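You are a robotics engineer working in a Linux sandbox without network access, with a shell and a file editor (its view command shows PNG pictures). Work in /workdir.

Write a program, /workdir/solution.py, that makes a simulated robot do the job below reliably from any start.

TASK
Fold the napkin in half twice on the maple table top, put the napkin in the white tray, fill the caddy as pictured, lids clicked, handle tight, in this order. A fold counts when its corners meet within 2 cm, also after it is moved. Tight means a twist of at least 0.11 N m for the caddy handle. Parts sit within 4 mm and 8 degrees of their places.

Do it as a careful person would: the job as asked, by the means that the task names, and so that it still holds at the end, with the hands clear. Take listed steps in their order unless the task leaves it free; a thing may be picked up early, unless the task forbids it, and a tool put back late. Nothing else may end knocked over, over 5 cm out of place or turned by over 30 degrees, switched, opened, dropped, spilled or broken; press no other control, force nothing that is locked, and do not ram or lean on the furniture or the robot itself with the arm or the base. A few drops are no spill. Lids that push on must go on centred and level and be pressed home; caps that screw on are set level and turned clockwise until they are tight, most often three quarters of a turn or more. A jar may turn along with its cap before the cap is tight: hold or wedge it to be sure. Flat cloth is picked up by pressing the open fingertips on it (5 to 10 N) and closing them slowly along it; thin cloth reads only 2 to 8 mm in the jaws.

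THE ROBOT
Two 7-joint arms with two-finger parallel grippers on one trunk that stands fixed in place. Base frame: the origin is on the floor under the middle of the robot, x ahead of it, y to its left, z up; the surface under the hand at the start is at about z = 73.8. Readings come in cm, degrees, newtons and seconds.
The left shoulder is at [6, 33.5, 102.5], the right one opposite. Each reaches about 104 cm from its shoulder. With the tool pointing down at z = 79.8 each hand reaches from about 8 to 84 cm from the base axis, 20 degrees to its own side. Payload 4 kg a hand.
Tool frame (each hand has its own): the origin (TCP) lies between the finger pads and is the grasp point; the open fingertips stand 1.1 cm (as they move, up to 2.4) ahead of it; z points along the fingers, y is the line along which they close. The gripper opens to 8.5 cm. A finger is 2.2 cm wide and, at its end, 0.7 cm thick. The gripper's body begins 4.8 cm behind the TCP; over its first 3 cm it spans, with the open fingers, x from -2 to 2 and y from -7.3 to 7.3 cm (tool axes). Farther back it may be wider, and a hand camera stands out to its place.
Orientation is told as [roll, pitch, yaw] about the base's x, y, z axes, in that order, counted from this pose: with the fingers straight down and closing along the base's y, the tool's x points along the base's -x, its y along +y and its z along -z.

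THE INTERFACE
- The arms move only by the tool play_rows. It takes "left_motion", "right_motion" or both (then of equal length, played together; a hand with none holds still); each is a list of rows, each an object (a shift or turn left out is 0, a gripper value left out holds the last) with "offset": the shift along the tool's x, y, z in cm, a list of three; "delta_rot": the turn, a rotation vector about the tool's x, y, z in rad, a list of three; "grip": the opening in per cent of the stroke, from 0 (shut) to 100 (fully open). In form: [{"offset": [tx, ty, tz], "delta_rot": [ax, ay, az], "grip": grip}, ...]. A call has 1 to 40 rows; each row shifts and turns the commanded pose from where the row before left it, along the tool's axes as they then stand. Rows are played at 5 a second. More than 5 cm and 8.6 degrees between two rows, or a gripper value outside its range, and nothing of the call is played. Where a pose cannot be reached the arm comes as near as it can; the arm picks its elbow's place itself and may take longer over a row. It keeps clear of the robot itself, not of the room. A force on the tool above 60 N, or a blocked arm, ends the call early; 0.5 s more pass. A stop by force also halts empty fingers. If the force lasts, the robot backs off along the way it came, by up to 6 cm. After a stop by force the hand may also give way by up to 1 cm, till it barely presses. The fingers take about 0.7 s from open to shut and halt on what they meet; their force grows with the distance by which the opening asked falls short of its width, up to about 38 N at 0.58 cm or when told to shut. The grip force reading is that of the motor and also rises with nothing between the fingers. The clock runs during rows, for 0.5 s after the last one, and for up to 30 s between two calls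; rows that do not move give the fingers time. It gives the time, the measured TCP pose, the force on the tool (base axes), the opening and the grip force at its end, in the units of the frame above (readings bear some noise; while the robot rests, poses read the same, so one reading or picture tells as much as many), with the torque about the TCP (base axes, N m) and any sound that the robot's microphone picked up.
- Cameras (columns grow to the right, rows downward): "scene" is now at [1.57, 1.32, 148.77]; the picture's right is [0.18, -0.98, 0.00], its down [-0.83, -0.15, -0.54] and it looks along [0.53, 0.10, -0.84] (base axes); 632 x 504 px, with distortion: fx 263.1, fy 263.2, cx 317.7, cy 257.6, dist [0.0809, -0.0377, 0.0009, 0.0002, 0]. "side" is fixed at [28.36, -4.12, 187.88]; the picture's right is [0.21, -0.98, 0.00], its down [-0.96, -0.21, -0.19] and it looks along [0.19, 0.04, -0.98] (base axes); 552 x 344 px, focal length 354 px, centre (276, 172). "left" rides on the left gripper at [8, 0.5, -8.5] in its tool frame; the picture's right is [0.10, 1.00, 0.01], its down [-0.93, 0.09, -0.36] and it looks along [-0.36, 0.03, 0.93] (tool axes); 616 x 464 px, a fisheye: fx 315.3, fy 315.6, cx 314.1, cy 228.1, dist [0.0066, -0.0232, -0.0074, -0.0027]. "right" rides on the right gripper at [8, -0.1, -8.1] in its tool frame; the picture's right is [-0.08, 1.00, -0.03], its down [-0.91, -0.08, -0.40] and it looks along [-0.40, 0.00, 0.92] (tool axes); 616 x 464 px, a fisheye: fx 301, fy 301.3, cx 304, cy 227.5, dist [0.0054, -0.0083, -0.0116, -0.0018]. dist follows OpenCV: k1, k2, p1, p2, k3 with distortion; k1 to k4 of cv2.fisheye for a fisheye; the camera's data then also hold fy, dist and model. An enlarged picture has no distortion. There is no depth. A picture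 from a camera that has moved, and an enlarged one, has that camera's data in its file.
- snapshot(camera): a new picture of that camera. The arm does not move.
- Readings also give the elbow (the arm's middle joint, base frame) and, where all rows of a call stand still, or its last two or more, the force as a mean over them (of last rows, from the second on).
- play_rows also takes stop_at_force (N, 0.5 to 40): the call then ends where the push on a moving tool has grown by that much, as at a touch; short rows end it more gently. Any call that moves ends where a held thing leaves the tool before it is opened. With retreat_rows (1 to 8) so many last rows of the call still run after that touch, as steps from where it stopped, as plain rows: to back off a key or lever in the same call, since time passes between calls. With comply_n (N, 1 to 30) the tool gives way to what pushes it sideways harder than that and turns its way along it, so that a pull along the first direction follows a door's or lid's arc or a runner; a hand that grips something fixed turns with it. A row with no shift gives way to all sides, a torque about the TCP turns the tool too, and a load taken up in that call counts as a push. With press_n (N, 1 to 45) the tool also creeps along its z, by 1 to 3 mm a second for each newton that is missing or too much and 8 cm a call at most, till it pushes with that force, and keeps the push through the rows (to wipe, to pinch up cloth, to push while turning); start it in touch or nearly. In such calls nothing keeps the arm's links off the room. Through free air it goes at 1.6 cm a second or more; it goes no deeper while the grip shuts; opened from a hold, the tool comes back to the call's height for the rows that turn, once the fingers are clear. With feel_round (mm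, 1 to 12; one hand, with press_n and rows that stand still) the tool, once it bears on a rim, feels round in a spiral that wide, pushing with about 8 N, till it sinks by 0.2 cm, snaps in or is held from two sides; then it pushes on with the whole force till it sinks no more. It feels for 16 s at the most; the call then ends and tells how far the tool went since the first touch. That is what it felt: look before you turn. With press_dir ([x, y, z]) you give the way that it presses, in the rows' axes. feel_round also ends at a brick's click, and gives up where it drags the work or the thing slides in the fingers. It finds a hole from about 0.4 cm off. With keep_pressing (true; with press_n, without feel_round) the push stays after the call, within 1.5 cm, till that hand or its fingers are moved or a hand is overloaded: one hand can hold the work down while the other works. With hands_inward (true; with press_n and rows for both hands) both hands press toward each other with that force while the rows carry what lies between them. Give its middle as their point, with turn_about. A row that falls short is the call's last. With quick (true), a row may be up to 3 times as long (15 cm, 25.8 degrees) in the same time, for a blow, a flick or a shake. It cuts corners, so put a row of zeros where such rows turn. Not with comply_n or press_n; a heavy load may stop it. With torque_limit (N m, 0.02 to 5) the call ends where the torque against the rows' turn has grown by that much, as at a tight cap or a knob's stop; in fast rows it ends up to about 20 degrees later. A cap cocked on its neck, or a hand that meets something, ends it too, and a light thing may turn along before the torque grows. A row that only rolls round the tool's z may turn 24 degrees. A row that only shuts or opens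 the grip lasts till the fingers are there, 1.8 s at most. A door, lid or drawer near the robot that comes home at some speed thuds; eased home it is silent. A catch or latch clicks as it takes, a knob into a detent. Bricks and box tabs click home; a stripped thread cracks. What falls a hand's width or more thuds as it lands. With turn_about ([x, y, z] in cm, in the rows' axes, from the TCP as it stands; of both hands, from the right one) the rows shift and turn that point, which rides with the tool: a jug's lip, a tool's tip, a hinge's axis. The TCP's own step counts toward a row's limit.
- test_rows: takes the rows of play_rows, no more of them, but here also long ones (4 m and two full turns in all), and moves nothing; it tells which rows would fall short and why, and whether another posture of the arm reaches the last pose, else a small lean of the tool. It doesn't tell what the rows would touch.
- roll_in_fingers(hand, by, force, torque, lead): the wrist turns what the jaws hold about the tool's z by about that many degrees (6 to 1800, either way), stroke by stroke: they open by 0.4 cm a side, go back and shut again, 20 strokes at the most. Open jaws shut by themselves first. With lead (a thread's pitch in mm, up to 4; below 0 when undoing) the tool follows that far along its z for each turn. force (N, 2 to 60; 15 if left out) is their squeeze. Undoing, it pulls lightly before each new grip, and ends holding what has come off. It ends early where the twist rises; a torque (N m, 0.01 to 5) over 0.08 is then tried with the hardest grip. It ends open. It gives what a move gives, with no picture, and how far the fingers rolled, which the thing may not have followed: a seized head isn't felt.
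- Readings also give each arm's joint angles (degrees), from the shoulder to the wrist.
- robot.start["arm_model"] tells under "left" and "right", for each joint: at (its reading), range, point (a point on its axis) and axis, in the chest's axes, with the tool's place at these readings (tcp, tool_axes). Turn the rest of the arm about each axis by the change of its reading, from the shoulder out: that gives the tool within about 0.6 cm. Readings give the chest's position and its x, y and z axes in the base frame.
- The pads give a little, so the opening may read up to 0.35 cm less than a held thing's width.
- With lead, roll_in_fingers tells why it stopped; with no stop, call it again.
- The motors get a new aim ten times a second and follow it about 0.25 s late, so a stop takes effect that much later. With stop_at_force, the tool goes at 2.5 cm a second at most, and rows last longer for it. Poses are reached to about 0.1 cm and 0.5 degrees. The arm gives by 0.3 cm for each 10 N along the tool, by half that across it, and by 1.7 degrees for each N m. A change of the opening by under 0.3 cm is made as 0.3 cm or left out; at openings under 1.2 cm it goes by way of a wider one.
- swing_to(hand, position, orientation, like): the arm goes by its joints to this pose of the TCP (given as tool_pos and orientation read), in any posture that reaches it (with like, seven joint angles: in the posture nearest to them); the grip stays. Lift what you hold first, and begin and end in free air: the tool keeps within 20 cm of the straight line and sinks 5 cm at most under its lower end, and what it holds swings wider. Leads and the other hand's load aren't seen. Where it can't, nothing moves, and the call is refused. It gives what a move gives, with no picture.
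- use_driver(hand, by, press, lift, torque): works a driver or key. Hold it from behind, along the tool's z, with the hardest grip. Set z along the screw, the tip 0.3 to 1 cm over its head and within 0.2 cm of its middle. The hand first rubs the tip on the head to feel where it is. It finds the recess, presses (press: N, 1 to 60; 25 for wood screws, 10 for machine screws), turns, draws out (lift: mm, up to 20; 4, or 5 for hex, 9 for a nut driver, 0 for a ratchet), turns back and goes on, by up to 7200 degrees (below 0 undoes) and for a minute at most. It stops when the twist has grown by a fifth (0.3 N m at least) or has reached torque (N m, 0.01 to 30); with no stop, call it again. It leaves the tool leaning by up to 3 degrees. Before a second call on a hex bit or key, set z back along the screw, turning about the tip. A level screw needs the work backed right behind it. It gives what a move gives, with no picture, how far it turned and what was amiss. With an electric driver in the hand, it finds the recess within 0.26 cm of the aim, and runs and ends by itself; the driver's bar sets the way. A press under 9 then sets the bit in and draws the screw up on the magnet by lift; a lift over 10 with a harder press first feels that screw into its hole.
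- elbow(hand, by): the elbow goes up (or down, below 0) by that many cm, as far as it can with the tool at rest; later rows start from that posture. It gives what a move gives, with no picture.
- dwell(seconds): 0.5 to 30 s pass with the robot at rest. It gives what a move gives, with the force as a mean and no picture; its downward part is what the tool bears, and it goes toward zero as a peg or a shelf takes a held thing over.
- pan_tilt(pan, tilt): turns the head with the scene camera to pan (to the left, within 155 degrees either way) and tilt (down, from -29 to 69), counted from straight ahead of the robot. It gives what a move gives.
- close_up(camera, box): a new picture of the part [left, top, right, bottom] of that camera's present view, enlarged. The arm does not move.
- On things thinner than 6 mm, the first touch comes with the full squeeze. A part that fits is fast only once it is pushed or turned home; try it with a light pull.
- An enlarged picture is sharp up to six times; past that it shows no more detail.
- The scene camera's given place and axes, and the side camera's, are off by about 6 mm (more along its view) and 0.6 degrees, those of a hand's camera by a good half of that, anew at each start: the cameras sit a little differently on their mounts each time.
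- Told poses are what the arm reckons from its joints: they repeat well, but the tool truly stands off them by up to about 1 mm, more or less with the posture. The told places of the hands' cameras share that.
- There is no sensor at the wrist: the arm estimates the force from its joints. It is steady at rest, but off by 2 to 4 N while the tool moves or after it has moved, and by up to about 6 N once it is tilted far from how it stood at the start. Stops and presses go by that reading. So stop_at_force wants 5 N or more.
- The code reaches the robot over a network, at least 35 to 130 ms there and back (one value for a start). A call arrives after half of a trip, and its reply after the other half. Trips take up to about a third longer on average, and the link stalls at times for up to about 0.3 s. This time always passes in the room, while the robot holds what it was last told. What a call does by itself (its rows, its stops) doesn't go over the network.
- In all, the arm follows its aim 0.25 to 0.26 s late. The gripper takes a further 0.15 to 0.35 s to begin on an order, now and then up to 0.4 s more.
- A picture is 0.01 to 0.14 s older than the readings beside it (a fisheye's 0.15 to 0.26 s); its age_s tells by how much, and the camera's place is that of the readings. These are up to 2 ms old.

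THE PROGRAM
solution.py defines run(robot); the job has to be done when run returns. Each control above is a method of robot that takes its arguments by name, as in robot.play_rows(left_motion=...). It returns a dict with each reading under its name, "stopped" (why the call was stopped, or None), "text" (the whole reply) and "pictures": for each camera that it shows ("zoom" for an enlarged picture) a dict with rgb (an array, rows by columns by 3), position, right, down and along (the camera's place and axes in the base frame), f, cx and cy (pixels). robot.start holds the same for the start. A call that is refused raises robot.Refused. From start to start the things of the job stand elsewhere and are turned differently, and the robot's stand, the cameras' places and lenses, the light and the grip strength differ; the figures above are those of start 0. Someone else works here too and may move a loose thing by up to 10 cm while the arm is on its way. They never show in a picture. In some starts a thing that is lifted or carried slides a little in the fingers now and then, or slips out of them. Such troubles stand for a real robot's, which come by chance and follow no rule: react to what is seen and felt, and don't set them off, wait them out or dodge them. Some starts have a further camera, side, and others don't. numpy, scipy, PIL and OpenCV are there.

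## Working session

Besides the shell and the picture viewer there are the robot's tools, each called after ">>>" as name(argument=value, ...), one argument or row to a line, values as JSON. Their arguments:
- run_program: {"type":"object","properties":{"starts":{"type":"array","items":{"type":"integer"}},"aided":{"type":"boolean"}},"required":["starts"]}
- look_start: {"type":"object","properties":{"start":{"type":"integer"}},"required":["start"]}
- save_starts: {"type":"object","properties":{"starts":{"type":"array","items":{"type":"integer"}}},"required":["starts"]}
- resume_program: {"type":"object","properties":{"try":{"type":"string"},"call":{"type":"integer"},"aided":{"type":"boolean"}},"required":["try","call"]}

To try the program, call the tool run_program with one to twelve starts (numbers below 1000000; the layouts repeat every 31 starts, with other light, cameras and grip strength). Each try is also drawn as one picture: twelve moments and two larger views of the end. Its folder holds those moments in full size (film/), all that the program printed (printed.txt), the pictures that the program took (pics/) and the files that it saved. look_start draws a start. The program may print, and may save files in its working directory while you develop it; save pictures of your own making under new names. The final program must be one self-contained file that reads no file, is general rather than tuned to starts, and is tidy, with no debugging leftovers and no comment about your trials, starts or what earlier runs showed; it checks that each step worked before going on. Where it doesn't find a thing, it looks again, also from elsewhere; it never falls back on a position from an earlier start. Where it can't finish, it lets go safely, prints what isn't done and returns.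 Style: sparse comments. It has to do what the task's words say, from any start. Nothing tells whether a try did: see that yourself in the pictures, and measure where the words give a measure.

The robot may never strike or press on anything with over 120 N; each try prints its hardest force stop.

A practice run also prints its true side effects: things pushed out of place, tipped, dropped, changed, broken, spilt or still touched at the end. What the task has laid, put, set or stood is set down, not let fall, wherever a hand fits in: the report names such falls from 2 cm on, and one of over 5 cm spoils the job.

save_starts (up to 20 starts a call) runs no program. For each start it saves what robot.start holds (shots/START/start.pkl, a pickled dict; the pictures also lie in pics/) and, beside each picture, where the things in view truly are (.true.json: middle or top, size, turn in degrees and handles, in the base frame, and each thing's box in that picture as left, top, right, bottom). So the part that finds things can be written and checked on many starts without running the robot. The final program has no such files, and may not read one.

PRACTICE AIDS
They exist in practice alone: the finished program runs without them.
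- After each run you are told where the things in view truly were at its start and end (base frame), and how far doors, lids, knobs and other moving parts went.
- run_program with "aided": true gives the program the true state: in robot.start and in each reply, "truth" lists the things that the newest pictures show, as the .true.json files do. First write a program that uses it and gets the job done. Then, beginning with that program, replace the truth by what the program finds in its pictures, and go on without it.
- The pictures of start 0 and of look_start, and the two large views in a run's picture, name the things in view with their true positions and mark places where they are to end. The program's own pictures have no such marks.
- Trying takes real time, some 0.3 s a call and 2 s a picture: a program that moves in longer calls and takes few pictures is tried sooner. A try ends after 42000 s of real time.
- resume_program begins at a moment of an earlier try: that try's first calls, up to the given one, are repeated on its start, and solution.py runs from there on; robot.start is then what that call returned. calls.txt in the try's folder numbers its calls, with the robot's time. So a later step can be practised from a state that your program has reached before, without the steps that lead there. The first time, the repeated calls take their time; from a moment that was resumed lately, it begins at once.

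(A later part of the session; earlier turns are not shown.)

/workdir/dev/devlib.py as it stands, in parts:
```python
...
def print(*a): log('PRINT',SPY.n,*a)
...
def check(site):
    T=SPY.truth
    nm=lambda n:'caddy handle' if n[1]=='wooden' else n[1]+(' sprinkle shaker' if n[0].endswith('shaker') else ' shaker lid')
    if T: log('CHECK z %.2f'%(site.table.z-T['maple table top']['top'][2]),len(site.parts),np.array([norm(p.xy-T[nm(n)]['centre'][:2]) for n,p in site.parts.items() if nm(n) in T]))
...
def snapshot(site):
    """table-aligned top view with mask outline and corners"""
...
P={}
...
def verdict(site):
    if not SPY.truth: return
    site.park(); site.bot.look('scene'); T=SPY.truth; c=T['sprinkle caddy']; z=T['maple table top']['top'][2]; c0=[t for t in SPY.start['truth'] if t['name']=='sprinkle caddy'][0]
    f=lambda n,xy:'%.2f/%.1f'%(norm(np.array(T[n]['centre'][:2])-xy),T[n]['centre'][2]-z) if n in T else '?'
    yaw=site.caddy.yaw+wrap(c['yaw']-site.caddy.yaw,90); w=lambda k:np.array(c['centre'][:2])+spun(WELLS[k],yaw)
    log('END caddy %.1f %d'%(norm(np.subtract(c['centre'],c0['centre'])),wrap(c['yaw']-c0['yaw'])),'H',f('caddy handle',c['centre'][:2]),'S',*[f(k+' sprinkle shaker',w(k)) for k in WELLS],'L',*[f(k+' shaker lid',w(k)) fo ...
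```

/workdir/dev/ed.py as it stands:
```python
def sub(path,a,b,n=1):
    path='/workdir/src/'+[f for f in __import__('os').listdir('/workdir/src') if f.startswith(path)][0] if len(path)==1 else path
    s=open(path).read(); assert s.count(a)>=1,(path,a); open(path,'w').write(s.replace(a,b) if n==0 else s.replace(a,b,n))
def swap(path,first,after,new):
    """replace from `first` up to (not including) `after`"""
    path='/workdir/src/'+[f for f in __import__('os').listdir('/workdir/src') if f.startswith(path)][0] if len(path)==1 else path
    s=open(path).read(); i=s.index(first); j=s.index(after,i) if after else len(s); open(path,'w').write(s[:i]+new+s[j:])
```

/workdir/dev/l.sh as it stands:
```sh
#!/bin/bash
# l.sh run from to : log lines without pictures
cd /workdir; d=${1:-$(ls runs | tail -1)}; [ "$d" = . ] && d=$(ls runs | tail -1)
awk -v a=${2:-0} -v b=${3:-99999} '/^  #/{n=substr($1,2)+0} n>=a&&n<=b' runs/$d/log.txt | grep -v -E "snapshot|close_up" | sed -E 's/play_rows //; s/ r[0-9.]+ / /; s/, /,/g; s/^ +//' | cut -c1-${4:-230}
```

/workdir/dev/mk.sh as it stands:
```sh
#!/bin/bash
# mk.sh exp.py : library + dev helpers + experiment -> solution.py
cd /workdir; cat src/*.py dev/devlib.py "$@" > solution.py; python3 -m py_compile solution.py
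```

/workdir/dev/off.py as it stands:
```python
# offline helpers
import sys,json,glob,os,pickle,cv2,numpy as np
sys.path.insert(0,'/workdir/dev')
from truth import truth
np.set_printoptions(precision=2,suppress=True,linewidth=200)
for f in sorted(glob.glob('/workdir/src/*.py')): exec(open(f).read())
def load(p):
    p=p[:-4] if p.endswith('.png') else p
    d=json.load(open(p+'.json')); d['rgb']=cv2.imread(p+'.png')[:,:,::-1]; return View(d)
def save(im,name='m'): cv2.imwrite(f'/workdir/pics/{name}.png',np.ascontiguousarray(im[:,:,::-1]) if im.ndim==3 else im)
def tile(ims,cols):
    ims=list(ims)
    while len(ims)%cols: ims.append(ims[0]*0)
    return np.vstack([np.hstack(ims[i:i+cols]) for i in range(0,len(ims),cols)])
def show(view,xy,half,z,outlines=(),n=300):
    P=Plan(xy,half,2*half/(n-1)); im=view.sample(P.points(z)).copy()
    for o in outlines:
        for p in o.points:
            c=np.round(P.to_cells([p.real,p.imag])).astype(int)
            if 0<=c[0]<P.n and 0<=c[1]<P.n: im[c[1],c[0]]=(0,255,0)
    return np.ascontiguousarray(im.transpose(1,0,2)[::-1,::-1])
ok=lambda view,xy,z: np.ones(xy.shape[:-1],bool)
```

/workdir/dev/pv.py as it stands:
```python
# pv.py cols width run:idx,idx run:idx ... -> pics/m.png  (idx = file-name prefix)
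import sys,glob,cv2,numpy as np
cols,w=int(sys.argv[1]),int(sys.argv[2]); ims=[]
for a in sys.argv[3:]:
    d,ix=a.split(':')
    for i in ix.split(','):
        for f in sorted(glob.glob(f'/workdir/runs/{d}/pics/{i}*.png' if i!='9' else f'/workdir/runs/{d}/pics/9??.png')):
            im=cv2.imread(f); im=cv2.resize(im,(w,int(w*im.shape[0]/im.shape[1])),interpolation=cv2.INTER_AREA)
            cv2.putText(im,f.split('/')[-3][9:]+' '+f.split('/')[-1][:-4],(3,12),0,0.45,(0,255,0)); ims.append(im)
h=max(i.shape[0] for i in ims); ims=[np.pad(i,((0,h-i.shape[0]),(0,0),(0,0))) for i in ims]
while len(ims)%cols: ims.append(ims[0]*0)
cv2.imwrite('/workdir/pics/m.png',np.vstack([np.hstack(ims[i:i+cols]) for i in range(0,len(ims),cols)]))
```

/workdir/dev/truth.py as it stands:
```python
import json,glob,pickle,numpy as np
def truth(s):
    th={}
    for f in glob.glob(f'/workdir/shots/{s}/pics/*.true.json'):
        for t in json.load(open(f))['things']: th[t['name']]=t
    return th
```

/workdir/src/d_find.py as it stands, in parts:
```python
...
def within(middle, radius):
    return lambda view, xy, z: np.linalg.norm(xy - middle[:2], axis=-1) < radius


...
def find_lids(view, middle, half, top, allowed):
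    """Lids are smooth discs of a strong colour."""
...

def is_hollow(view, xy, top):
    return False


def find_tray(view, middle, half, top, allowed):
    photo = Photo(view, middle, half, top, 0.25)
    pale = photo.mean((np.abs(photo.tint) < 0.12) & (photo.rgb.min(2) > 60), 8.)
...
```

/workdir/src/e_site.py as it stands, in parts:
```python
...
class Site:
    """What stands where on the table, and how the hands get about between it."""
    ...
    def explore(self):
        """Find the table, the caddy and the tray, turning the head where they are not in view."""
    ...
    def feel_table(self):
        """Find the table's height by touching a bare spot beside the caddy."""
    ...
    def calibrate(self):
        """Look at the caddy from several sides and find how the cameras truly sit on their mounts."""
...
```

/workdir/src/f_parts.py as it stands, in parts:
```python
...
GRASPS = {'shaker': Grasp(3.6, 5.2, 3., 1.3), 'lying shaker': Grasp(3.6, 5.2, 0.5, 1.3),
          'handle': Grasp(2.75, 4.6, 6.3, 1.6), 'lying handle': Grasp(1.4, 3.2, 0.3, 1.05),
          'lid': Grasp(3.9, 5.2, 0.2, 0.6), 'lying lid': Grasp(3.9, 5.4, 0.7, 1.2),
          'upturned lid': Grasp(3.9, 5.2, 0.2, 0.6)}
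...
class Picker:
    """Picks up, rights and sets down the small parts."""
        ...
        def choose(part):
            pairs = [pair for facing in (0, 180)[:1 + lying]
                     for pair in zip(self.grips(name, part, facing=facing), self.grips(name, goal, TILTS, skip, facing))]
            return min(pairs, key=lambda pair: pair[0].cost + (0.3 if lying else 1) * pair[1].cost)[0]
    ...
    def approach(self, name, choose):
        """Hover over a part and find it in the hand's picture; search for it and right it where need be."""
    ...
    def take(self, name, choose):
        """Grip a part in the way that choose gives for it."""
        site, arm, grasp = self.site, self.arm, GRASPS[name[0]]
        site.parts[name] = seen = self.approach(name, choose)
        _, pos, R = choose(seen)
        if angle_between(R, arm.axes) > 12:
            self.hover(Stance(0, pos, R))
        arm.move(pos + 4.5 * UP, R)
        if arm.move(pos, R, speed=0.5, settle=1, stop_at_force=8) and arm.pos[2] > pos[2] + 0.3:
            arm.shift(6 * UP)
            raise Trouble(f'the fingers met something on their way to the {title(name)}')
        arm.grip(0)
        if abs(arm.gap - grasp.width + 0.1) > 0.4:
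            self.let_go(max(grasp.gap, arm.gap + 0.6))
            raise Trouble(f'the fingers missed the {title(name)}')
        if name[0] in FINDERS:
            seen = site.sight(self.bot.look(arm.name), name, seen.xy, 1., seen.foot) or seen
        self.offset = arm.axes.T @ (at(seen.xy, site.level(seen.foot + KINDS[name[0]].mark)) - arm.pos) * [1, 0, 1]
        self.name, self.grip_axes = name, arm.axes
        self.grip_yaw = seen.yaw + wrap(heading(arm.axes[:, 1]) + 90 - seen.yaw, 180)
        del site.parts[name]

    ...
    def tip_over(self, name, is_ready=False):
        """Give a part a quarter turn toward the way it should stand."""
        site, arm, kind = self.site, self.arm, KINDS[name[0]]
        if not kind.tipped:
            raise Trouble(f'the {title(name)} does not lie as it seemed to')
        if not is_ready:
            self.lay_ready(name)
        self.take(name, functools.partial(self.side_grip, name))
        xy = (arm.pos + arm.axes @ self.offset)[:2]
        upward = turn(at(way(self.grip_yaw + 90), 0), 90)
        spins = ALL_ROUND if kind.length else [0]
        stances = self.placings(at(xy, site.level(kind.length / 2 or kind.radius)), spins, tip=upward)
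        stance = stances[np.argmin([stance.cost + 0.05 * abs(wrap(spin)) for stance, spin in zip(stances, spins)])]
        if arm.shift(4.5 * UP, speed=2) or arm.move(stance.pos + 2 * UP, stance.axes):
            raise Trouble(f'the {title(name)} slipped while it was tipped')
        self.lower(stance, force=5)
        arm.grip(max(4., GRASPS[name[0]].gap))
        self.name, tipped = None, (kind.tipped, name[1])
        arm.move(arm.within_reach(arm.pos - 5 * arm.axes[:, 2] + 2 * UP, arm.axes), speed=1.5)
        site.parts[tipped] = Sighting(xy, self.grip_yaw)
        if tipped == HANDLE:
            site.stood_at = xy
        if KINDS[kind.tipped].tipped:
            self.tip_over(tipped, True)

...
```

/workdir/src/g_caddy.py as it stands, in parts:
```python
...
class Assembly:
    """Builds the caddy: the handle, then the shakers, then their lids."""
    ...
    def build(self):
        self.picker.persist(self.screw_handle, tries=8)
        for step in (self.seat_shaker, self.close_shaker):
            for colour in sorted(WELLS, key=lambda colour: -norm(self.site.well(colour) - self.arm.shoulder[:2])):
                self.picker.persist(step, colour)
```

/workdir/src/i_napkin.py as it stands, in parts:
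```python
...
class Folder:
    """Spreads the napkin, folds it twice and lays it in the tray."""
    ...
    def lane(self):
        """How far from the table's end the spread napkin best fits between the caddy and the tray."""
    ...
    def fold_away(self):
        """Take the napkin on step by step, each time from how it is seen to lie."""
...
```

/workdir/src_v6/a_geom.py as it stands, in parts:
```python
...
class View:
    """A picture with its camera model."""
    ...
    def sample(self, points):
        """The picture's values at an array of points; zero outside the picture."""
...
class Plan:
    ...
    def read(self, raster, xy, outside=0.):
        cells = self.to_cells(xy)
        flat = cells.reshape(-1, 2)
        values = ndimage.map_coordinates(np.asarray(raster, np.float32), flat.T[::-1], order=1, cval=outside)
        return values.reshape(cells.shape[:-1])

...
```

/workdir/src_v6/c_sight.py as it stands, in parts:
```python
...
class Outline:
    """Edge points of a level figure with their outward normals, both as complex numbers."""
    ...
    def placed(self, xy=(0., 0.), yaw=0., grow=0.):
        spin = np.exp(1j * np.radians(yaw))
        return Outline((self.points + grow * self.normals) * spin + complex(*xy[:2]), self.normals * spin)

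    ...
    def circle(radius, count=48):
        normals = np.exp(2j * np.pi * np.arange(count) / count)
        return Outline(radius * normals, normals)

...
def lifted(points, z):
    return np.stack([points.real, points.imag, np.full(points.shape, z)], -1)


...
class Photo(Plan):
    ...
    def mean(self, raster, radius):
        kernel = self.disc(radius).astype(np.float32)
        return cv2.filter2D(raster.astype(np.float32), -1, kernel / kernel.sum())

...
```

>>> resume_program(
  try="081_start103",
  call=154,
  aided=true,
)

```text
start 103: the program ran to its end; ended at 498 s after 146 calls; force stops 0; side effects: none; picture: runs/082_start103/film.png
truly, at the start (base frame, cm): napkin middle [68.8, -8.8, 75.4], its own corners [[61.9, 1.9, 75.3], [64.6, -6.7, 73.5], [78.7, -19.7, 73.5], [65.1, -6.9, 75.4]], 23% lying open; maple table top top [83.1, 25.6, 73.4], turned -96.0 degrees; tray top [60.8, 21.1, 73.8], turned -92.0 degrees; sprinkle caddy middle [69.1, -35.9, 75.2], turned -104.0 degrees; pink sprinkle shaker middle [61.4, -46.0, 76.4], turned -124.0 degrees; blue sprinkle shaker middle [56.6, -35.7, 76.4], turned 127.0 degrees; yellow sprinkle shaker middle [75.1, -51.6, 76.4], turned 141.0 degrees; purple sprinkle shaker middle [54.7, -18.9, 76.4], turned 3.0 degrees; pink shaker lid middle [59.6, -29.8, 74.1], turned -126.0 degrees; blue shaker lid middle [47.3, -36.4, 74.1], turned 156.0 degrees; yellow shaker lid middle [44.3, -48.3, 74.1], turned -97.0 degrees; purple shaker lid middle [56.0, -50.4, 74.1], turned 48.0 degrees; caddy handle middle [66.7, -53.4, 74.8], turned -138.0 degrees; white tray middle [60.8, 21.1, 74.4], turned -92.0 degrees
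truly, at the end (base frame, cm): napkin middle [68.8, -8.8, 75.4], its own corners [[61.9, 1.9, 75.3], [64.6, -6.7, 73.5], [78.7, -19.7, 73.5], [65.1, -6.9, 75.4]], 23% lying open; maple table top top [83.1, 25.6, 73.4], turned -96.0 degrees; tray top [60.8, 21.1, 73.8], turned -92.0 degrees; sprinkle caddy middle [69.1, -36.0, 75.2], turned -103.0 degrees; pink sprinkle shaker middle [61.4, -46.0, 76.4], turned -124.0 degrees; blue sprinkle shaker middle [56.6, -35.7, 76.4], turned 127.0 degrees; yellow sprinkle shaker middle [73.1, -33.4, 77.2], turned 162.0 degrees; purple sprinkle shaker middle [50.1, -27.0, 76.4], turned 1.0 degrees; pink shaker lid middle [59.6, -29.8, 74.1], turned -126.0 degrees; blue shaker lid middle [52.3, -15.8, 75.4], turned -40.0 degrees; yellow shaker lid middle [56.3, -2.5, 74.1], turned 11.0 degrees; purple shaker lid middle [56.0, -50.4, 74.1], turned 48.0 degrees; caddy handle middle [69.1, -36.0, 80.4], turned 88.0 degrees; white pack middle [58.4, 43.0, 74.4], turned -96.0 degrees; pink pack middle [63.8, 48.8, 74.4], turned -94.0 degrees; pink pretzel box left front ear middle [62.9, 63.0, 73.5], turned to -0.0 degrees (shut 90.0, open 0.0)
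truly, parts that move: pink pretzel box left front ear turns from 90 (shut) to 0 (open) degrees: -0 at the start, -0 to -0 on the way, -0 at the end
```

```bash
cd /workdir && cat dev/s.sh; dev/s.sh 1
```

```text
#!/bin/bash
cd /workdir; for d in $(ls runs | tail -${1:-1}); do echo $d; grep -v -E "^  #|^  File|^    |^Traceback|^calib|^strays|^places|^creases|^stretched|^$" runs/$d/log.txt | cut -c1-170; grep -E "REFUSED|stopped" runs/$d/log.txt | grep -v stop_at_force | sed -E 's/play_rows.*(stopped)/\1/' | cut -c1-110; grep "^  #" runs/$d/log.txt | grep -o " t[0-9.]* " | grep -v "t " | tail -1; done; date
082_start103
TRUE yellow sprinkle shaker [31.2 24.1] 3.73 {'yaw': 162.0, 'tilt': 0, 'foot_top_z': [74.2, 80.2]} call 210
TRUE yellow shaker lid [11.1 52.9] 0.63 {'yaw': 11.0, 'tilt': 180, 'foot_top_z': [73.4, 74.8]} call 249
TRUE blue shaker lid [ 8.6 39.3] 1.93 {'yaw': -40.0, 'tilt': 90, 'foot_top_z': [73.2, 77.5]} call 290
[('shaker', 'purple'), ('shaker', 'blue'), ('shaker', 'pink'), ('lid', 'pink'), ('lid', 'purple'), ('lid', 'yellow')]
 t497.1 
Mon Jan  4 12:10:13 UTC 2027
```

```bash
cd /workdir && dev/l.sh 082_start103 261 284 150 | sed -E 's/ j\[.*//' ; cat > dev/r2.py <<'E'
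exec(open('/workdir/dev/off.py').read())
def log(*a): print(*a)
d=pickle.load(open('/workdir/runs/081_start103/state_cal.pkl','rb')); z=d['table']['z']
def getv(n,run='082_start103'):
    D,xy=pickle.load(open(f'/workdir/runs/{run}/v_{n}.pkl','rb')); v=View.__new__(View); v.__dict__.update(D); return v,xy
if __name__=='__main__':
    save(tile([show(*getv(f'{c}{t}'),4,z+1.4,n=220) for c in ('yellow','blue') for t in (-25,0,25)],6))
    for t in (-25,0,25):
        v,xy=getv(f'yellow{t}'); print(find_lids(v,xy,6,z+1.4,within(xy,2.5)))
E
python3 dev/r2.py
```

```text
#262  t449.0 R [51.06,-12.58,80.56] [0.0,49.8,153.6] F[0.4,-0.7,1.5] g5.29
#263 {'stop_at_force': 8} t451.6 R [51.11,-12.45,76.07] [0.0,49.8,153.6] F[0.1,-1.6,0.0] g5.29
#264  t453.5 R [51.11,-12.45,76.08] [-0.1,49.8,153.5] F[0.0,-1.6,0.0] g3.84
#265  t454.7 R [51.09,-12.44,80.58] [-0.1,49.7,153.5] F[-0.3,-2.0,-0.5] g3.84
#266  t458.0 R [53.13,-13.45,78.55] [-0.1,-40.0,153.4] F[-0.5,1.1,-1.6] g3.84
#267  t459.0 R [53.13,-13.53,77.86] [0.0,-40.2,153.4] F[-2.0,1.2,-1.9] g3.84
#268 {'stop_at_force': 5} t461.1 R [53.19,-13.42,76.46] [0.0,-40.2,153.4] F[-0.9,-1.4,-0.9] g3.84
#269  t462.3 R [53.19,-13.41,76.45] [0.0,-40.2,153.4] F[-0.8,-1.2,-1.2] g5.24
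#270  t464.0 R [56.09,-14.91,82.33] [0.0,-40.1,153.4] F[-1.1,-0.4,-0.7] g5.24
#271  t467.6 R [51.09,-12.35,83.31] [0.1,49.7,153.9] F[1.8,-0.8,0.7] g5.24
#273  t470.1 R [51.77,-14.64,83.33] [0.2,50.0,-179.2] F[0.6,0.7,1.4] g5.24
#275  t471.7 R [51.86,-14.63,80.88] [0.2,50.0,-179.2] F[0.2,-2.0,2.6] g5.24
#276 {'stop_at_force': 8} t474.5 R [51.87,-14.71,76.43] [-0.3,50.1,180.0] F[1.8,-1.8,2.9] g5.24
#277  t476.2 R [51.83,-14.67,76.47] [-0.3,50.4,-180.0] F[2.4,-2.4,6.6] g3.67
#278  t477.4 R [51.83,-14.71,80.92] [-0.4,50.2,179.9] F[0.8,-0.5,0.1] g3.67
#279  t481.0 R [53.56,-13.87,77.18] [0.0,-39.6,-130.0] F[-0.7,1.5,-1.1] g3.67
#280  t481.9 R [53.57,-13.81,77.12] [0.1,-39.8,-130.0] F[-1.5,-0.2,5.5] g3.67
#281 {'stop_at_force': 5} t483.1 R [53.57,-13.79,77.11] [0.2,-39.9,-130.1] F[-0.8,0.4,-0.1] g3.67
#282  t484.2 R [53.57,-13.8,77.12] [-0.1,-39.5,-129.9] F[-1.0,0.3,-0.6] g5.41
#283  t485.8 R [55.27,-11.58,82.95] [-0.1,-39.5,-129.9] F[-1.5,-0.4,-2.3] g5.41
#284  t489.0 R [52.36,-15.0,83.2] [0.4,24.8,-149.8] F[0.5,0.3,-0.7] g5.12
[Sighting(xy=array([56.32, -2.6 ]), yaw=0.0, score=0.5199088905417398, shade=np.complex64(0.2702391+1.1579726j), foot=0.0)]
[Sighting(xy=array([56.39, -2.44]), yaw=0.0, score=0.36898373242762383, shade=np.complex64(0.2808969+1.14568j), foot=0.0)]
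[Sighting(xy=array([56.36, -2.46]), yaw=0.0, score=0.3567568506354747, shade=np.complex64(0.29546952+1.2275902j), foot=0.0)]
```

View /workdir/pics/m.png

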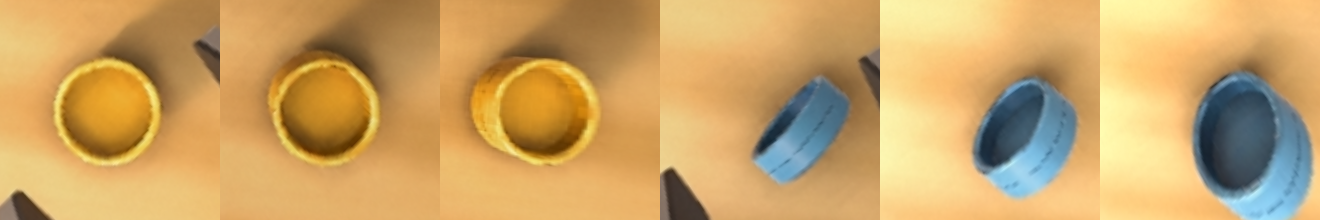

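```bash
cd /workdir; cat > /tmp/e.py <<'E'
exec(open('dev/ed.py').read())
sub('d',"""def is_hollow(view, xy, top):
    return False
""",'''def is_hollow(view, xy, top):
    """An upturned lid is shaded just inside its rim."""
    light = [view.sample(lifted(Outline.circle(radius).placed(xy).points, top)).mean(1) for radius in (1.3, 1.65, 1.78)]
    log('hollow %.2f' % np.median(light[0] / (np.maximum(*light[1:]) + 1))) if np.median(light[0] / (np.maximum(*light[1:]) + 1)) < 0.93 else 0  # DEV
    return np.median(light[0] / (np.maximum(*light[1:]) + 1)) < 0.84
''')
sub('f',"""        site, arm, grasp = self.site, self.arm, GRASPS[name[0]]
        site.parts[name] = seen = self.approach(name, choose)
        _, pos, R = choose(seen)
""","""        self.site.parts[name] = self.approach(name, choose)
        self.grasp(name, choose)

    def grasp(self, name, choose):
        site, arm, grasp, seen = self.site, self.arm, GRASPS[name[0]], self.site.parts[name]
        _, pos, R = choose(seen)
""")
sub('f',"        self.take(name, functools.partial(self.side_grip, name))","        (self.grasp if is_ready else self.take)(name, functools.partial(self.side_grip, name))")
E
python3 /tmp/e.py; cat > /tmp/r.py <<'E'
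exec(open('/workdir/dev/r2.py').read().split("if __name__")[0])
for t in (-25,0,25):
    v,xy=getv(f'yellow{t}'); s=find_lids(v,xy,6,z+1.4,within(xy,2.5))[0]; print(is_hollow(v,s.xy,z+1.4))
E
python3 /tmp/r.py; cat dev/lay2.py | head -20; cd dev; python3 lay2.py | cut -c1-150
```

```text
hollow 0.74
True
hollow 0.64
True
hollow 0.71
True
from truth import *
w=lambda a:np.array([np.cos(np.radians(a)),np.sin(np.radians(a))])
def sq(c,yaw,h,r):
    P=[]
    for k in range(4):
        u,v=w(yaw+90*k),w(yaw+90*k+90)
        P+=[c+h*u+x*v for x in np.linspace(-h+r,h-r,20)]+[c+(h-r)*(u+v)+r*w(yaw+90*k+a) for a in (22,45,68)]
    return np.array(P)
for s in range(31):
    th=truth(s); T=th['maple table top']; a=np.radians(T['yaw']+90); c=np.array(T['top'][:2])
    M=np.array([[np.cos(a),np.sin(a)],[-np.sin(a),np.cos(a)]])
    tf=lambda p:((np.array(p)[...,:2]-c)@M.T+[33.75,83.05])
    tr=tf(sq(np.array(th['tray']['top'][:2]),th['tray']['yaw'],10.75,1.5)); ca=tf(sq(np.array(th['sprinkle caddy']['centre'][:2]),th['sprinkle caddy']['yaw'],6.5,.1))
    f=lambda lo,hi:'%2.0f'%min(tr[(tr[:,0]>lo)&(tr[:,0]<hi),1],default=99)
    print('%2d'%s,'R',*tf([6,-33.5]).round().astype(int),'L',*tf([6,33.5]).round().astype(int),'cad s%.0f t%.0f'%(ca[:,0].min(),ca[:,1].max()),'tray s%.0f'%tr[:,0].min(),f(0,14),f(14,18),f(18,24),f(24,33),end=' | ' if s%2==0 else '\n')
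 0 R -32 7 L -26 74 cad s22 t28 tray s8 67 63 59 61 |  1 R -35 17 L -31 84 cad s20 t27 tray s4 58 58 58 58
 2 R -37 19 L -29 85 cad s19 t28 tray s15 99 70 65 59 |  3 R -28 16 L -21 83 cad s20 t27 tray s5 62 61 59 59
 4 R -30 18 L -34 84 cad s18 t30 tray s4 62 63 63 64 |  5 R -26 11 L -18 78 cad s24 t28 tray s11 61 61 61 61
 6 R -34 7 L -34 74 cad s26 t30 tray s14 99 59 59 60 |  7 R -21 9 L -25 76 cad s24 t29 tray s16 99 74 66 60
 8 R -27 7 L -24 74 cad s23 t29 tray s2 62 60 58 64 |  9 R -35 12 L -31 79 cad s20 t29 tray s9 69 64 60 62
10 R -37 16 L -44 83 cad s19 t28 tray s1 65 66 66 99 | 11 R -33 11 L -30 78 cad s23 t29 tray s5 63 61 59 59
12 R -33 -2 L -26 64 cad s20 t27 tray s10 59 58 58 57 | 13 R -28 15 L -35 82 cad s19 t30 tray s10 67 65 63 61
14 R -37 12 L -45 79 cad s20 t29 tray s19 99 99 57 57 | 15 R -43 12 L -40 79 cad s19 t30 tray s16 99 67 66 63
16 R -29 13 L -30 80 cad s19 t22 tray s13 77 63 63 64 | 17 R -28 12 L -28 79 cad s22 t30 tray s8 58 58 59 60
18 R -42 13 L -37 79 cad s19 t30 tray s17 99 76 60 61 | 19 R -40 4 L -44 71 cad s22 t30 tray s6 63 64 65 66
20 R -37 9 L -40 76 cad s20 t27 tray s2 62 63 65 68 | 21 R -30 9 L -23 76 cad s21 t28 tray s17 99 64 63 62
22 R -70 20 L -21 66 cad s18 t25 tray s18 99 81 63 63 | 23 R -20 11 L -22 78 cad s20 t28 tray s17 99 64 63 61
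24 R -31 0 L -33 67 cad s16 t30 tray s10 66 65 63 61 | 25 R -37 14 L -35 81 cad s20 t29 tray s4 64 63 61 62
26 R -33 13 L -37 80 cad s21 t26 tray s6 59 59 59 59 | 27 R -29 -1 L -26 66 cad s22 t30 tray s5 66 65 63 63
28 R -40 12 L -39 79 cad s22 t28 tray s20 99 99 72 65 | 29 R -17 4 L -20 71 cad s22 t25 tray s15 99 69 66 61
30 R -64 18 L -18 67 cad s24 t29 tray s13 76 66 59 60 | 
```

```bash
cd /workdir && cat > dev/t3.py <<'E'
@guarded
def run(bot):
    P['cap']=600
    site=Site(bot)
    site.explore(); site.feel_table(); site.calibrate(); check(site); snapshot(site)
    p=Picker(site); F=Folder(p); log('lane',F.lane())
    try: F.fold_away(); log('NAPKIN DONE')
    except Trouble as t: log('NAPKIN FAILED',t)
    if site.arm is bot.left:
        try: Assembly(p).build()
        finally: verdict(site)
E
dev/mk.sh dev/t3.py
```

```text
(no output)
```

>>> run_program(
  starts=[17,10,29,23,22,19],
  aided=true,
)

```text
start 17: the program ran to its end; ended at 628 s after 304 calls; force stops 0; side effects: none; picture: runs/083_start17/film.png
truly, at the start (base frame, cm): napkin middle [57.1, 2.0, 76.0], its own corners [[47.2, 8.8, 75.3], [51.8, 3.3, 74.3], [69.9, -3.5, 74.9], [53.5, 3.7, 75.6]], 24% lying open; maple table top top [67.6, 37.4, 74.3], turned -90.0 degrees; tray top [53.9, 24.6, 74.7], turned -81.0 degrees; sprinkle caddy middle [62.5, -21.9, 76.1], turned 179.0 degrees; pink sprinkle shaker middle [43.7, -6.3, 77.3], turned -77.0 degrees; blue sprinkle shaker middle [50.3, -26.5, 77.3], turned -151.0 degrees; yellow sprinkle shaker middle [36.4, -38.7, 77.3], turned -73.0 degrees; purple sprinkle shaker middle [47.3, -12.1, 77.3], turned -29.0 degrees; pink shaker lid middle [44.8, -36.2, 75.0], turned -97.0 degrees; blue shaker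 lid middle [55.1, -37.4, 75.0], turned -106.0 degrees; yellow shaker lid middle [61.0, -34.9, 75.0], turned -29.0 degrees; purple shaker lid middle [43.2, -25.1, 75.0], turned -111.0 degrees; caddy handle middle [70.9, -40.4, 75.7], turned 50.0 degrees; white tray middle [53.9, 24.6, 75.3], turned -81.0 degrees
truly, at the end (base frame, cm): napkin middle [51.8, -6.5, 74.9], its own corners [[35.8, -15.3, 74.3], [61.8, -17.0, 81.1], [60.0, 5.9, 74.4], [38.4, 10.0, 74.3]], 71% lying open; maple table top top [67.6, 37.4, 74.3], turned -90.0 degrees; tray top [53.9, 24.6, 74.7], turned -81.0 degrees; sprinkle caddy middle [64.8, -22.5, 76.1], turned 173.0 degrees; pink sprinkle shaker middle [67.7, -34.2, 77.3], turned -148.0 degrees; blue sprinkle shaker middle [50.3, -26.5, 77.3], turned -151.0 degrees; yellow sprinkle shaker middle [36.4, -38.7, 77.3], turned -73.0 degrees; purple sprinkle shaker middle [49.6, -40.0, 77.3], turned -59.0 degrees; pink shaker lid middle [44.8, -36.2, 75.0], turned -97.0 degrees; blue shaker lid middle [55.1, -37.4, 75.0], turned -106.0 degrees; yellow shaker lid middle [61.0, -34.9, 75.0], turned -29.0 degrees; purple shaker lid middle [39.7, -29.9, 75.0], turned -111.0 degrees; caddy handle middle [70.9, -40.4, 75.7], turned 50.0 degrees; white pack middle [43.9, 49.2, 75.3], turned -53.0 degrees; pink pack middle [46.0, 58.4, 75.3], turned -88.0 degrees; pink pretzel box left front ear middle [43.5, 72.4, 74.4], turned to -0.0 degrees (shut 90.0, open 0.0)
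truly, parts that move: pink pretzel box left front ear turns from 90 (shut) to 0 (open) degrees: -0 at the start, -0 to -0 on the way, -0 at the end

start 10: the program ran to its end; ended at 609 s after 273 calls; force stops 0; side effects: none; picture: runs/083_start10/film.png
truly, at the start (base frame, cm): napkin middle [68.8, -8.8, 75.2], its own corners [[61.9, 1.9, 75.1], [64.6, -6.7, 73.2], [78.7, -19.7, 73.2], [65.1, -6.8, 75.2]], 23% lying open; maple table top top [83.1, 25.6, 73.2], turned -96.0 degrees; tray top [60.8, 21.1, 73.6], turned -92.0 degrees; sprinkle caddy middle [69.2, -35.9, 75.0], turned -104.0 degrees; pink sprinkle shaker middle [61.4, -45.9, 76.2], turned -124.0 degrees; blue sprinkle shaker middle [56.6, -35.7, 76.2], turned 127.0 degrees; yellow sprinkle shaker middle [75.1, -51.6, 76.2], turned 141.0 degrees; purple sprinkle shaker middle [54.7, -18.9, 76.2], turned 3.0 degrees; pink shaker lid middle [59.6, -29.8, 73.9], turned -126.0 degrees; blue shaker lid middle [47.3, -36.3, 73.9], turned 156.0 degrees; yellow shaker lid middle [44.3, -48.3, 73.9], turned -97.0 degrees; purple shaker lid middle [56.1, -50.3, 73.9], turned 48.0 degrees; caddy handle middle [66.8, -53.4, 74.6], turned -138.0 degrees; white tray middle [60.8, 21.1, 74.2], turned -92.0 degrees
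truly, at the end (base frame, cm): napkin middle [65.0, -10.3, 74.0], its own corners [[48.5, -5.8, 74.3], [65.3, -17.0, 75.3], [54.7, -16.0, 73.2], [68.0, 6.5, 73.2]], 43% lying open; maple table top top [83.1, 25.6, 73.2], turned -96.0 degrees; tray top [60.8, 21.1, 73.6], turned -92.0 degrees; sprinkle caddy middle [69.2, -35.9, 75.0], turned -104.0 degrees; pink sprinkle shaker middle [61.4, -45.9, 76.2], turned -124.0 degrees; blue sprinkle shaker middle [56.6, -35.7, 76.2], turned 127.0 degrees; yellow sprinkle shaker middle [75.1, -51.6, 76.2], turned 141.0 degrees; purple sprinkle shaker middle [50.5, -44.1, 76.2], turned -23.0 degrees; pink shaker lid middle [59.6, -29.8, 73.9], turned -126.0 degrees; blue shaker lid middle [47.3, -36.3, 73.9], turned 156.0 degrees; yellow shaker lid middle [44.3, -48.3, 73.9], turned -97.0 degrees; purple shaker lid middle [56.1, -50.3, 73.9], turned 48.0 degrees; caddy handle middle [66.8, -53.4, 74.6], turned -138.0 degrees; white pack middle [58.4, 43.1, 74.2], turned -96.0 degrees; pink pack middle [63.8, 48.8, 74.2], turned -94.0 degrees
truly, parts that move: pink pretzel box left front ear turns from 90 (shut) to 0 (open) degrees: -0 at the start, -0 to -0 on the way, -0 at the end

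start 29: the program ran to its end; ended at 647 s after 327 calls; force stops 0; side effects: none; picture: runs/083_start29/film.png
truly, at the start (base frame, cm): napkin middle [48.3, 6.0, 76.9], its own corners [[44.6, 18.7, 76.2], [42.5, 8.9, 74.8], [57.5, -2.0, 74.8], [43.6, 9.2, 79.1]], 21% lying open; maple table top top [60.6, 42.9, 74.8], turned -93.0 degrees; tray top [55.7, 34.8, 75.2], turned -122.0 degrees; sprinkle caddy middle [51.9, -22.0, 76.6], turned -96.0 degrees; pink sprinkle shaker middle [33.8, -16.0, 77.8], turned 10.0 degrees; blue sprinkle shaker middle [39.4, -23.1, 77.8], turned 50.0 degrees; yellow sprinkle shaker middle [27.3, 1.8, 77.8], turned -50.0 degrees; purple sprinkle shaker middle [41.0, -36.0, 77.8], turned -99.0 degrees; pink shaker lid middle [37.1, 4.9, 75.5], turned 48.0 degrees; blue shaker lid middle [55.6, -33.0, 75.5], turned -99.0 degrees; yellow shaker lid middle [34.6, -10.1, 75.5], turned -133.0 degrees; purple shaker lid middle [30.5, -22.2, 75.5], turned 132.0 degrees; caddy handle middle [29.9, -31.8, 76.2], turned 25.0 degrees; white tray middle [55.7, 34.8, 75.8], turned -122.0 degrees; caddy leaflet middle [75.0, -10.0, 88.0], turned -91.0 degrees
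truly, at the end (base frame, cm): napkin middle [43.3, 2.1, 75.0], its own corners [[55.4, 16.8, 75.0], [28.7, 18.2, 74.8], [27.2, -8.1, 75.5], [54.5, -8.8, 74.8]], 81% lying open; maple table top top [60.6, 42.9, 74.8], turned -93.0 degrees; tray top [55.7, 34.8, 75.2], turned -122.0 degrees; sprinkle caddy middle [51.9, -22.0, 76.6], turned -96.0 degrees; pink sprinkle shaker middle [48.1, -33.3, 77.8], turned -23.0 degrees; blue sprinkle shaker middle [39.4, -23.1, 77.8], turned 50.0 degrees; yellow sprinkle shaker middle [39.2, -30.0, 77.8], turned -53.0 degrees; purple sprinkle shaker middle [41.0, -36.0, 77.8], turned -99.0 degrees; pink shaker lid middle [61.9, -35.0, 75.5], turned -14.0 degrees; blue shaker lid middle [55.6, -33.0, 75.5], turned -99.0 degrees; yellow shaker lid middle [36.0, -34.8, 75.5], turned -176.0 degrees; purple shaker lid middle [30.5, -22.2, 75.5], turned 132.0 degrees; caddy handle middle [29.9, -31.8, 76.2], turned 25.0 degrees; white pack middle [36.7, 57.6, 75.8], turned -116.0 degrees; pink pack middle [40.0, 65.0, 75.8], turned -91.0 degrees; blue pack middle [53.1, 57.8, 75.8], turned -101.0 degrees

start 23: the program ran to its end; ended at 654 s after 532 calls; force stops 0; side effects: none; picture: runs/083_start23/film.png
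truly, at the start (base frame, cm): napkin middle [51.7, 3.1, 77.3], its own corners [[49.9, 15.8, 75.9], [48.2, 5.3, 74.9], [61.0, -6.8, 74.9], [48.2, 4.1, 77.0]], 22% lying open; maple table top top [62.0, 36.8, 74.8], turned -92.0 degrees; tray top [56.8, 26.5, 75.2], turned -103.0 degrees; sprinkle caddy middle [53.8, -25.2, 76.6], turned -103.0 degrees; pink sprinkle shaker middle [56.5, -41.6, 77.8], turned -30.0 degrees; blue sprinkle shaker middle [33.9, -20.4, 77.8], turned 78.0 degrees; yellow sprinkle shaker middle [32.9, -26.3, 77.8], turned -29.0 degrees; purple sprinkle shaker middle [28.8, -17.4, 77.8], turned 56.0 degrees; pink shaker lid middle [49.4, -44.8, 75.5], turned 77.0 degrees; blue shaker lid middle [37.6, -39.7, 75.5], turned -112.0 degrees; yellow shaker lid middle [39.2, -23.4, 75.5], turned -30.0 degrees; purple shaker lid middle [44.1, -4.6, 75.5], turned 75.0 degrees; caddy handle middle [46.6, -33.9, 76.2], turned 124.0 degrees; white tray middle [56.8, 26.5, 75.8], turned -103.0 degrees; caddy leaflet middle [73.3, -17.3, 88.1], turned -94.0 degrees
truly, at the end (base frame, cm): napkin middle [51.7, 3.1, 77.3], its own corners [[49.9, 15.8, 75.9], [48.2, 5.3, 74.9], [61.0, -6.8, 74.9], [48.2, 4.1, 77.0]], 22% lying open; maple table top top [62.0, 36.8, 74.8], turned -92.0 degrees; tray top [56.8, 26.5, 75.2], turned -103.0 degrees; sprinkle caddy middle [53.8, -25.2, 76.6], turned -103.0 degrees; pink sprinkle shaker middle [56.5, -41.6, 77.8], turned -30.0 degrees; blue sprinkle shaker middle [33.9, -20.4, 77.8], turned 78.0 degrees; yellow sprinkle shaker middle [32.9, -26.3, 77.8], turned -29.0 degrees; purple sprinkle shaker middle [28.8, -17.4, 77.8], turned 56.0 degrees; pink shaker lid middle [49.4, -44.8, 75.5], turned 77.0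 degrees; blue shaker lid middle [37.6, -39.7, 75.5], turned -112.0 degrees; yellow shaker lid middle [39.2, -23.4, 75.5], turned -30.0 degrees; purple shaker lid middle [44.1, -4.6, 75.5], turned 75.0 degrees; caddy handle middle [46.6, -33.9, 76.2], turned 124.0 degrees; pink pack middle [41.0, 58.5, 75.9], turned -90.0 degrees; white pack middle [39.5, 46.1, 75.9], turned -70.0 degrees; brown pack middle [53.5, 58.1, 75.9], turned -94.0 degrees

start 22: the program ran to its end; ended at 1207 s after 637 calls; force stops 0; side effects: none; picture: runs/083_start22/film.png
truly, at the start (base frame, cm): napkin middle [53.5, 55.5, 76.2], its own corners [[40.2, 59.1, 75.5], [48.0, 52.6, 74.1], [63.6, 58.4, 74.1], [53.5, 52.3, 79.5]], 19% lying open; maple table top top [30.8, 85.3, 74.0], turned -43.0 degrees; tray top [33.9, 77.5, 74.4], turned -31.0 degrees; sprinkle caddy middle [75.0, 35.0, 75.8], turned 18.0 degrees; pink sprinkle shaker middle [61.9, 29.0, 77.0], turned 169.0 degrees; blue sprinkle shaker middle [63.4, 13.0, 77.0], turned 124.0 degrees; yellow sprinkle shaker middle [66.4, 19.2, 77.0], turned -73.0 degrees; purple sprinkle shaker middle [79.8, 21.7, 77.0], turned 9.0 degrees; pink shaker lid middle [58.0, 21.4, 74.7], turned -133.0 degrees; blue shaker lid middle [89.2, 31.9, 74.7], turned 30.0 degrees; yellow shaker lid middle [53.6, 40.4, 74.7], turned 14.0 degrees; purple shaker lid middle [44.7, 37.8, 74.7], turned -176.0 degrees; caddy handle middle [74.0, 13.7, 75.4], turned -34.0 degrees; white tray middle [33.9, 77.5, 75.0], turned -31.0 degrees; caddy leaflet middle [80.7, 64.5, 87.3], turned -50.0 degrees
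truly, at the end (base frame, cm): napkin middle [54.7, 50.0, 75.1], its own corners [[46.5, 42.6, 74.2], [54.6, 53.5, 77.5], [48.9, 53.3, 74.1], [65.9, 35.5, 74.1]], 31% lying open; maple table top top [30.8, 85.3, 74.0], turned -43.0 degrees; tray top [33.9, 77.5, 74.4], turned -31.0 degrees; sprinkle caddy middle [74.4, 35.0, 75.8], turned 12.0 degrees; pink sprinkle shaker middle [71.9, 31.0, 77.8], turned -131.0 degrees; blue sprinkle shaker middle [78.5, 32.4, 77.8], turned 74.0 degrees; yellow sprinkle shaker middle [70.5, 37.7, 77.8], turned -89.0 degrees; purple sprinkle shaker middle [77.1, 39.1, 77.8], turned 79.0 degrees; pink shaker lid middle [71.9, 31.0, 80.8], turned -63.0 degrees; blue shaker lid middle [78.5, 32.4, 80.8], turned -11.0 degrees; yellow shaker lid middle [70.5, 37.7, 80.8], turned -131.0 degrees; purple shaker lid middle [77.1, 39.1, 80.8], turned -50.0 degrees; caddy handle middle [74.4, 35.0, 81.0], turned -20.0 degrees; white pack middle [2.9, 75.9, 75.0], turned -94.0 degrees; pink pack middle [0.6, 83.8, 75.0], turned -41.0 degrees; blue pack middle [18.4, 88.6, 75.0], turned -72.0 degrees

start 19: the program ran to its end; ended at 165 s after 79 calls; force stops 0; side effects: ws napkin is still touched; picture: runs/083_start19/film.png
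truly, at the start (base frame, cm): napkin middle [70.9, 3.8, 75.0], its own corners [[67.7, 14.3, 73.1], [67.5, 6.3, 73.1], [66.0, -1.9, 76.1], [66.6, 7.0, 73.1]], 22% lying open; maple table top top [84.7, 39.8, 73.1], turned -94.0 degrees; tray top [69.4, 33.7, 73.5], turned -78.0 degrees; sprinkle caddy middle [75.4, -19.9, 74.9], turned -97.0 degrees; pink sprinkle shaker middle [70.1, -40.0, 76.1], turned 92.0 degrees; blue sprinkle shaker middle [60.2, -25.9, 76.1], turned -126.0 degrees; yellow sprinkle shaker middle [82.4, -38.8, 76.1], turned -117.0 degrees; purple sprinkle shaker middle [66.1, -35.7, 76.1], turned -124.0 degrees; pink shaker lid middle [50.4, -16.9, 73.8], turned 169.0 degrees; blue shaker lid middle [56.4, -34.6, 73.8], turned 111.0 degrees; yellow shaker lid middle [75.4, -30.2, 73.8], turned 133.0 degrees; purple shaker lid middle [63.3, -0.3, 73.8], turned 169.0 degrees; caddy handle middle [62.9, -14.0, 74.5], turned -71.0 degrees; white tray middle [69.4, 33.7, 74.1], turned -78.0 degrees
truly, at the end (base frame, cm): napkin middle [78.8, 4.5, 95.8], its own corners [[71.8, 3.8, 88.0], [77.3, 5.1, 84.3], [79.8, 3.0, 94.2], [76.4, -0.4, 92.0]], 11% lying open; maple table top top [84.7, 39.8, 73.1], turned -94.0 degrees; tray top [69.4, 33.7, 73.5], turned -78.0 degrees; sprinkle caddy middle [75.4, -19.9, 74.9], turned -97.0 degrees; pink sprinkle shaker middle [70.1, -40.0, 76.1], turned 92.0 degrees; blue sprinkle shaker middle [60.2, -25.9, 76.1], turned -126.0 degrees; yellow sprinkle shaker middle [82.4, -38.8, 76.1], turned -117.0 degrees; purple sprinkle shaker middle [66.1, -35.7, 76.1], turned -124.0 degrees; pink shaker lid middle [50.4, -16.9, 73.8], turned 169.0 degrees; blue shaker lid middle [56.4, -34.6, 73.8], turned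 111.0 degrees; yellow shaker lid middle [75.4, -30.2, 73.8], turned 133.0 degrees; purple shaker lid middle [51.4, -30.9, 73.8], turned 150.0 degrees; caddy handle middle [55.4, -22.2, 74.4], turned -33.0 degrees; caddy leaflet middle [96.7, -10.2, 86.3], turned -93.0 degrees; white tray middle [69.4, 33.7, 74.1], turned -78.0 degrees; white pack middle [60.0, 51.9, 74.1], turned -96.0 degrees
```

```bash
cd /workdir; cat > dev/s1.sh <<'E'
#!/bin/bash
# s1.sh run : one-line-ish story
cd /workdir; grep -v -E "^  #|^  File|^    |^Traceback|^calib|^places|^$|^HANG|^take|^hollow" runs/$1/log.txt | sed -E "s/np.float64//g; s/'//g; s/, /,/g; s/ call / c/; s/left/L/g; s/right/R/g; s/pinched/P/; s/stretched/str/; s/NAP /N/" | cut -c1-${2:-130} | uniq | tr '\n' '|'; echo
E
chmod +x dev/s1.sh; dev/s1.sh 083_start17; python3 dev/pv.py 8 200 083_start17:9
```

```text
CHECK z 0.00 9 [0.05 0.08 0.15 0.17 0.21 0.19 0.17 0.13 0.07]|N0 c23 0.24|lane 40.77328268673574|strays {purple shaker: 1,pink shaker: 1,purple lid: 0}|strays {purple shaker: 1,pink shaker: 1}|strays {purple shaker: 0}|P 4 [(R,[34.8,40.0],0.21)]|N1 c64 0.29|P 2 [(L,[7.9,42.2],0.65)]|str 24.0 -> 31.0 pull -0.5 1|N2 c76 0.39|P 3 [(R,[6.3,44.2],0.21)]|str 19.2 -> 24.9 pull 1.7 1|N3 c92 0.69|N4 c106 0.72|creases [-66,-60]|P 6 [(L,[22.6,48.9],0.51),(R,[17.2,28.1],0.15)]|slipped [L]|PRINT 116 the napkin slipped out of the fingers; looking again|N5 c130 0.62|P 6 [(L,[13.6,55.4],0.55),(R,[6.9,26.1],0.21)]|str 29.4 -> 31.0 pull -0.3 6|N6 c147 0.85|N7 c161 0.89|creases [-73,-69]|P 5 [(L,[14.5,52.3],0.15),(R,[14.5,29.0],0.65)]|str 22.7 -> 24.0 pull 1.1 4|N8 c189 0.5 2.4,55.0,0.4 -3.3,23.6,-0.2 -2.0,21.7,-0.7 1.9,53.9,-0.0 near [1.2 2.4 2.4 1.2] spread 33.5|packet [[2.1,55.4],[-3.8,22.3]] [ 33.65  16.72 551.23]|P 1 [(R,[14.6,51.9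],0.55)]|N9 c197 0.22|P 2 [(L,[11.8,39.9],0.21)]|str 24.0 -> 30.8 pull 0.2 1|N10 c209 0.31|P 1 [(R,[13.2,31.4],0.61)]|str 24.7 -> 30.5 pull 4.2 1|N11 c226 0.46|N12 c228 0.46|P 1 [(L,[5.8,37.8],0.68)]|str 21.3 -> 26.5 pull 1.6 1|N13 c244 0.73|N14 c246 0.72|N15 c248 0.71|P 5 [(R,[4.7,51.5],0.55)]|str 23.7 -> 26.8 pull 2.4 1|N16 c265 0.72|N17 c267 0.74|N18 c269 0.73|P 33 [(L,[4.6,27.7],0.32)]|str 21.4 -> 25.9 pull 2.8 1|N19 c286 0.71|N20 c288 0.71|N21 c304 0.71|NAPKIN FAILED the napkin does not lie folded in the tray|
```

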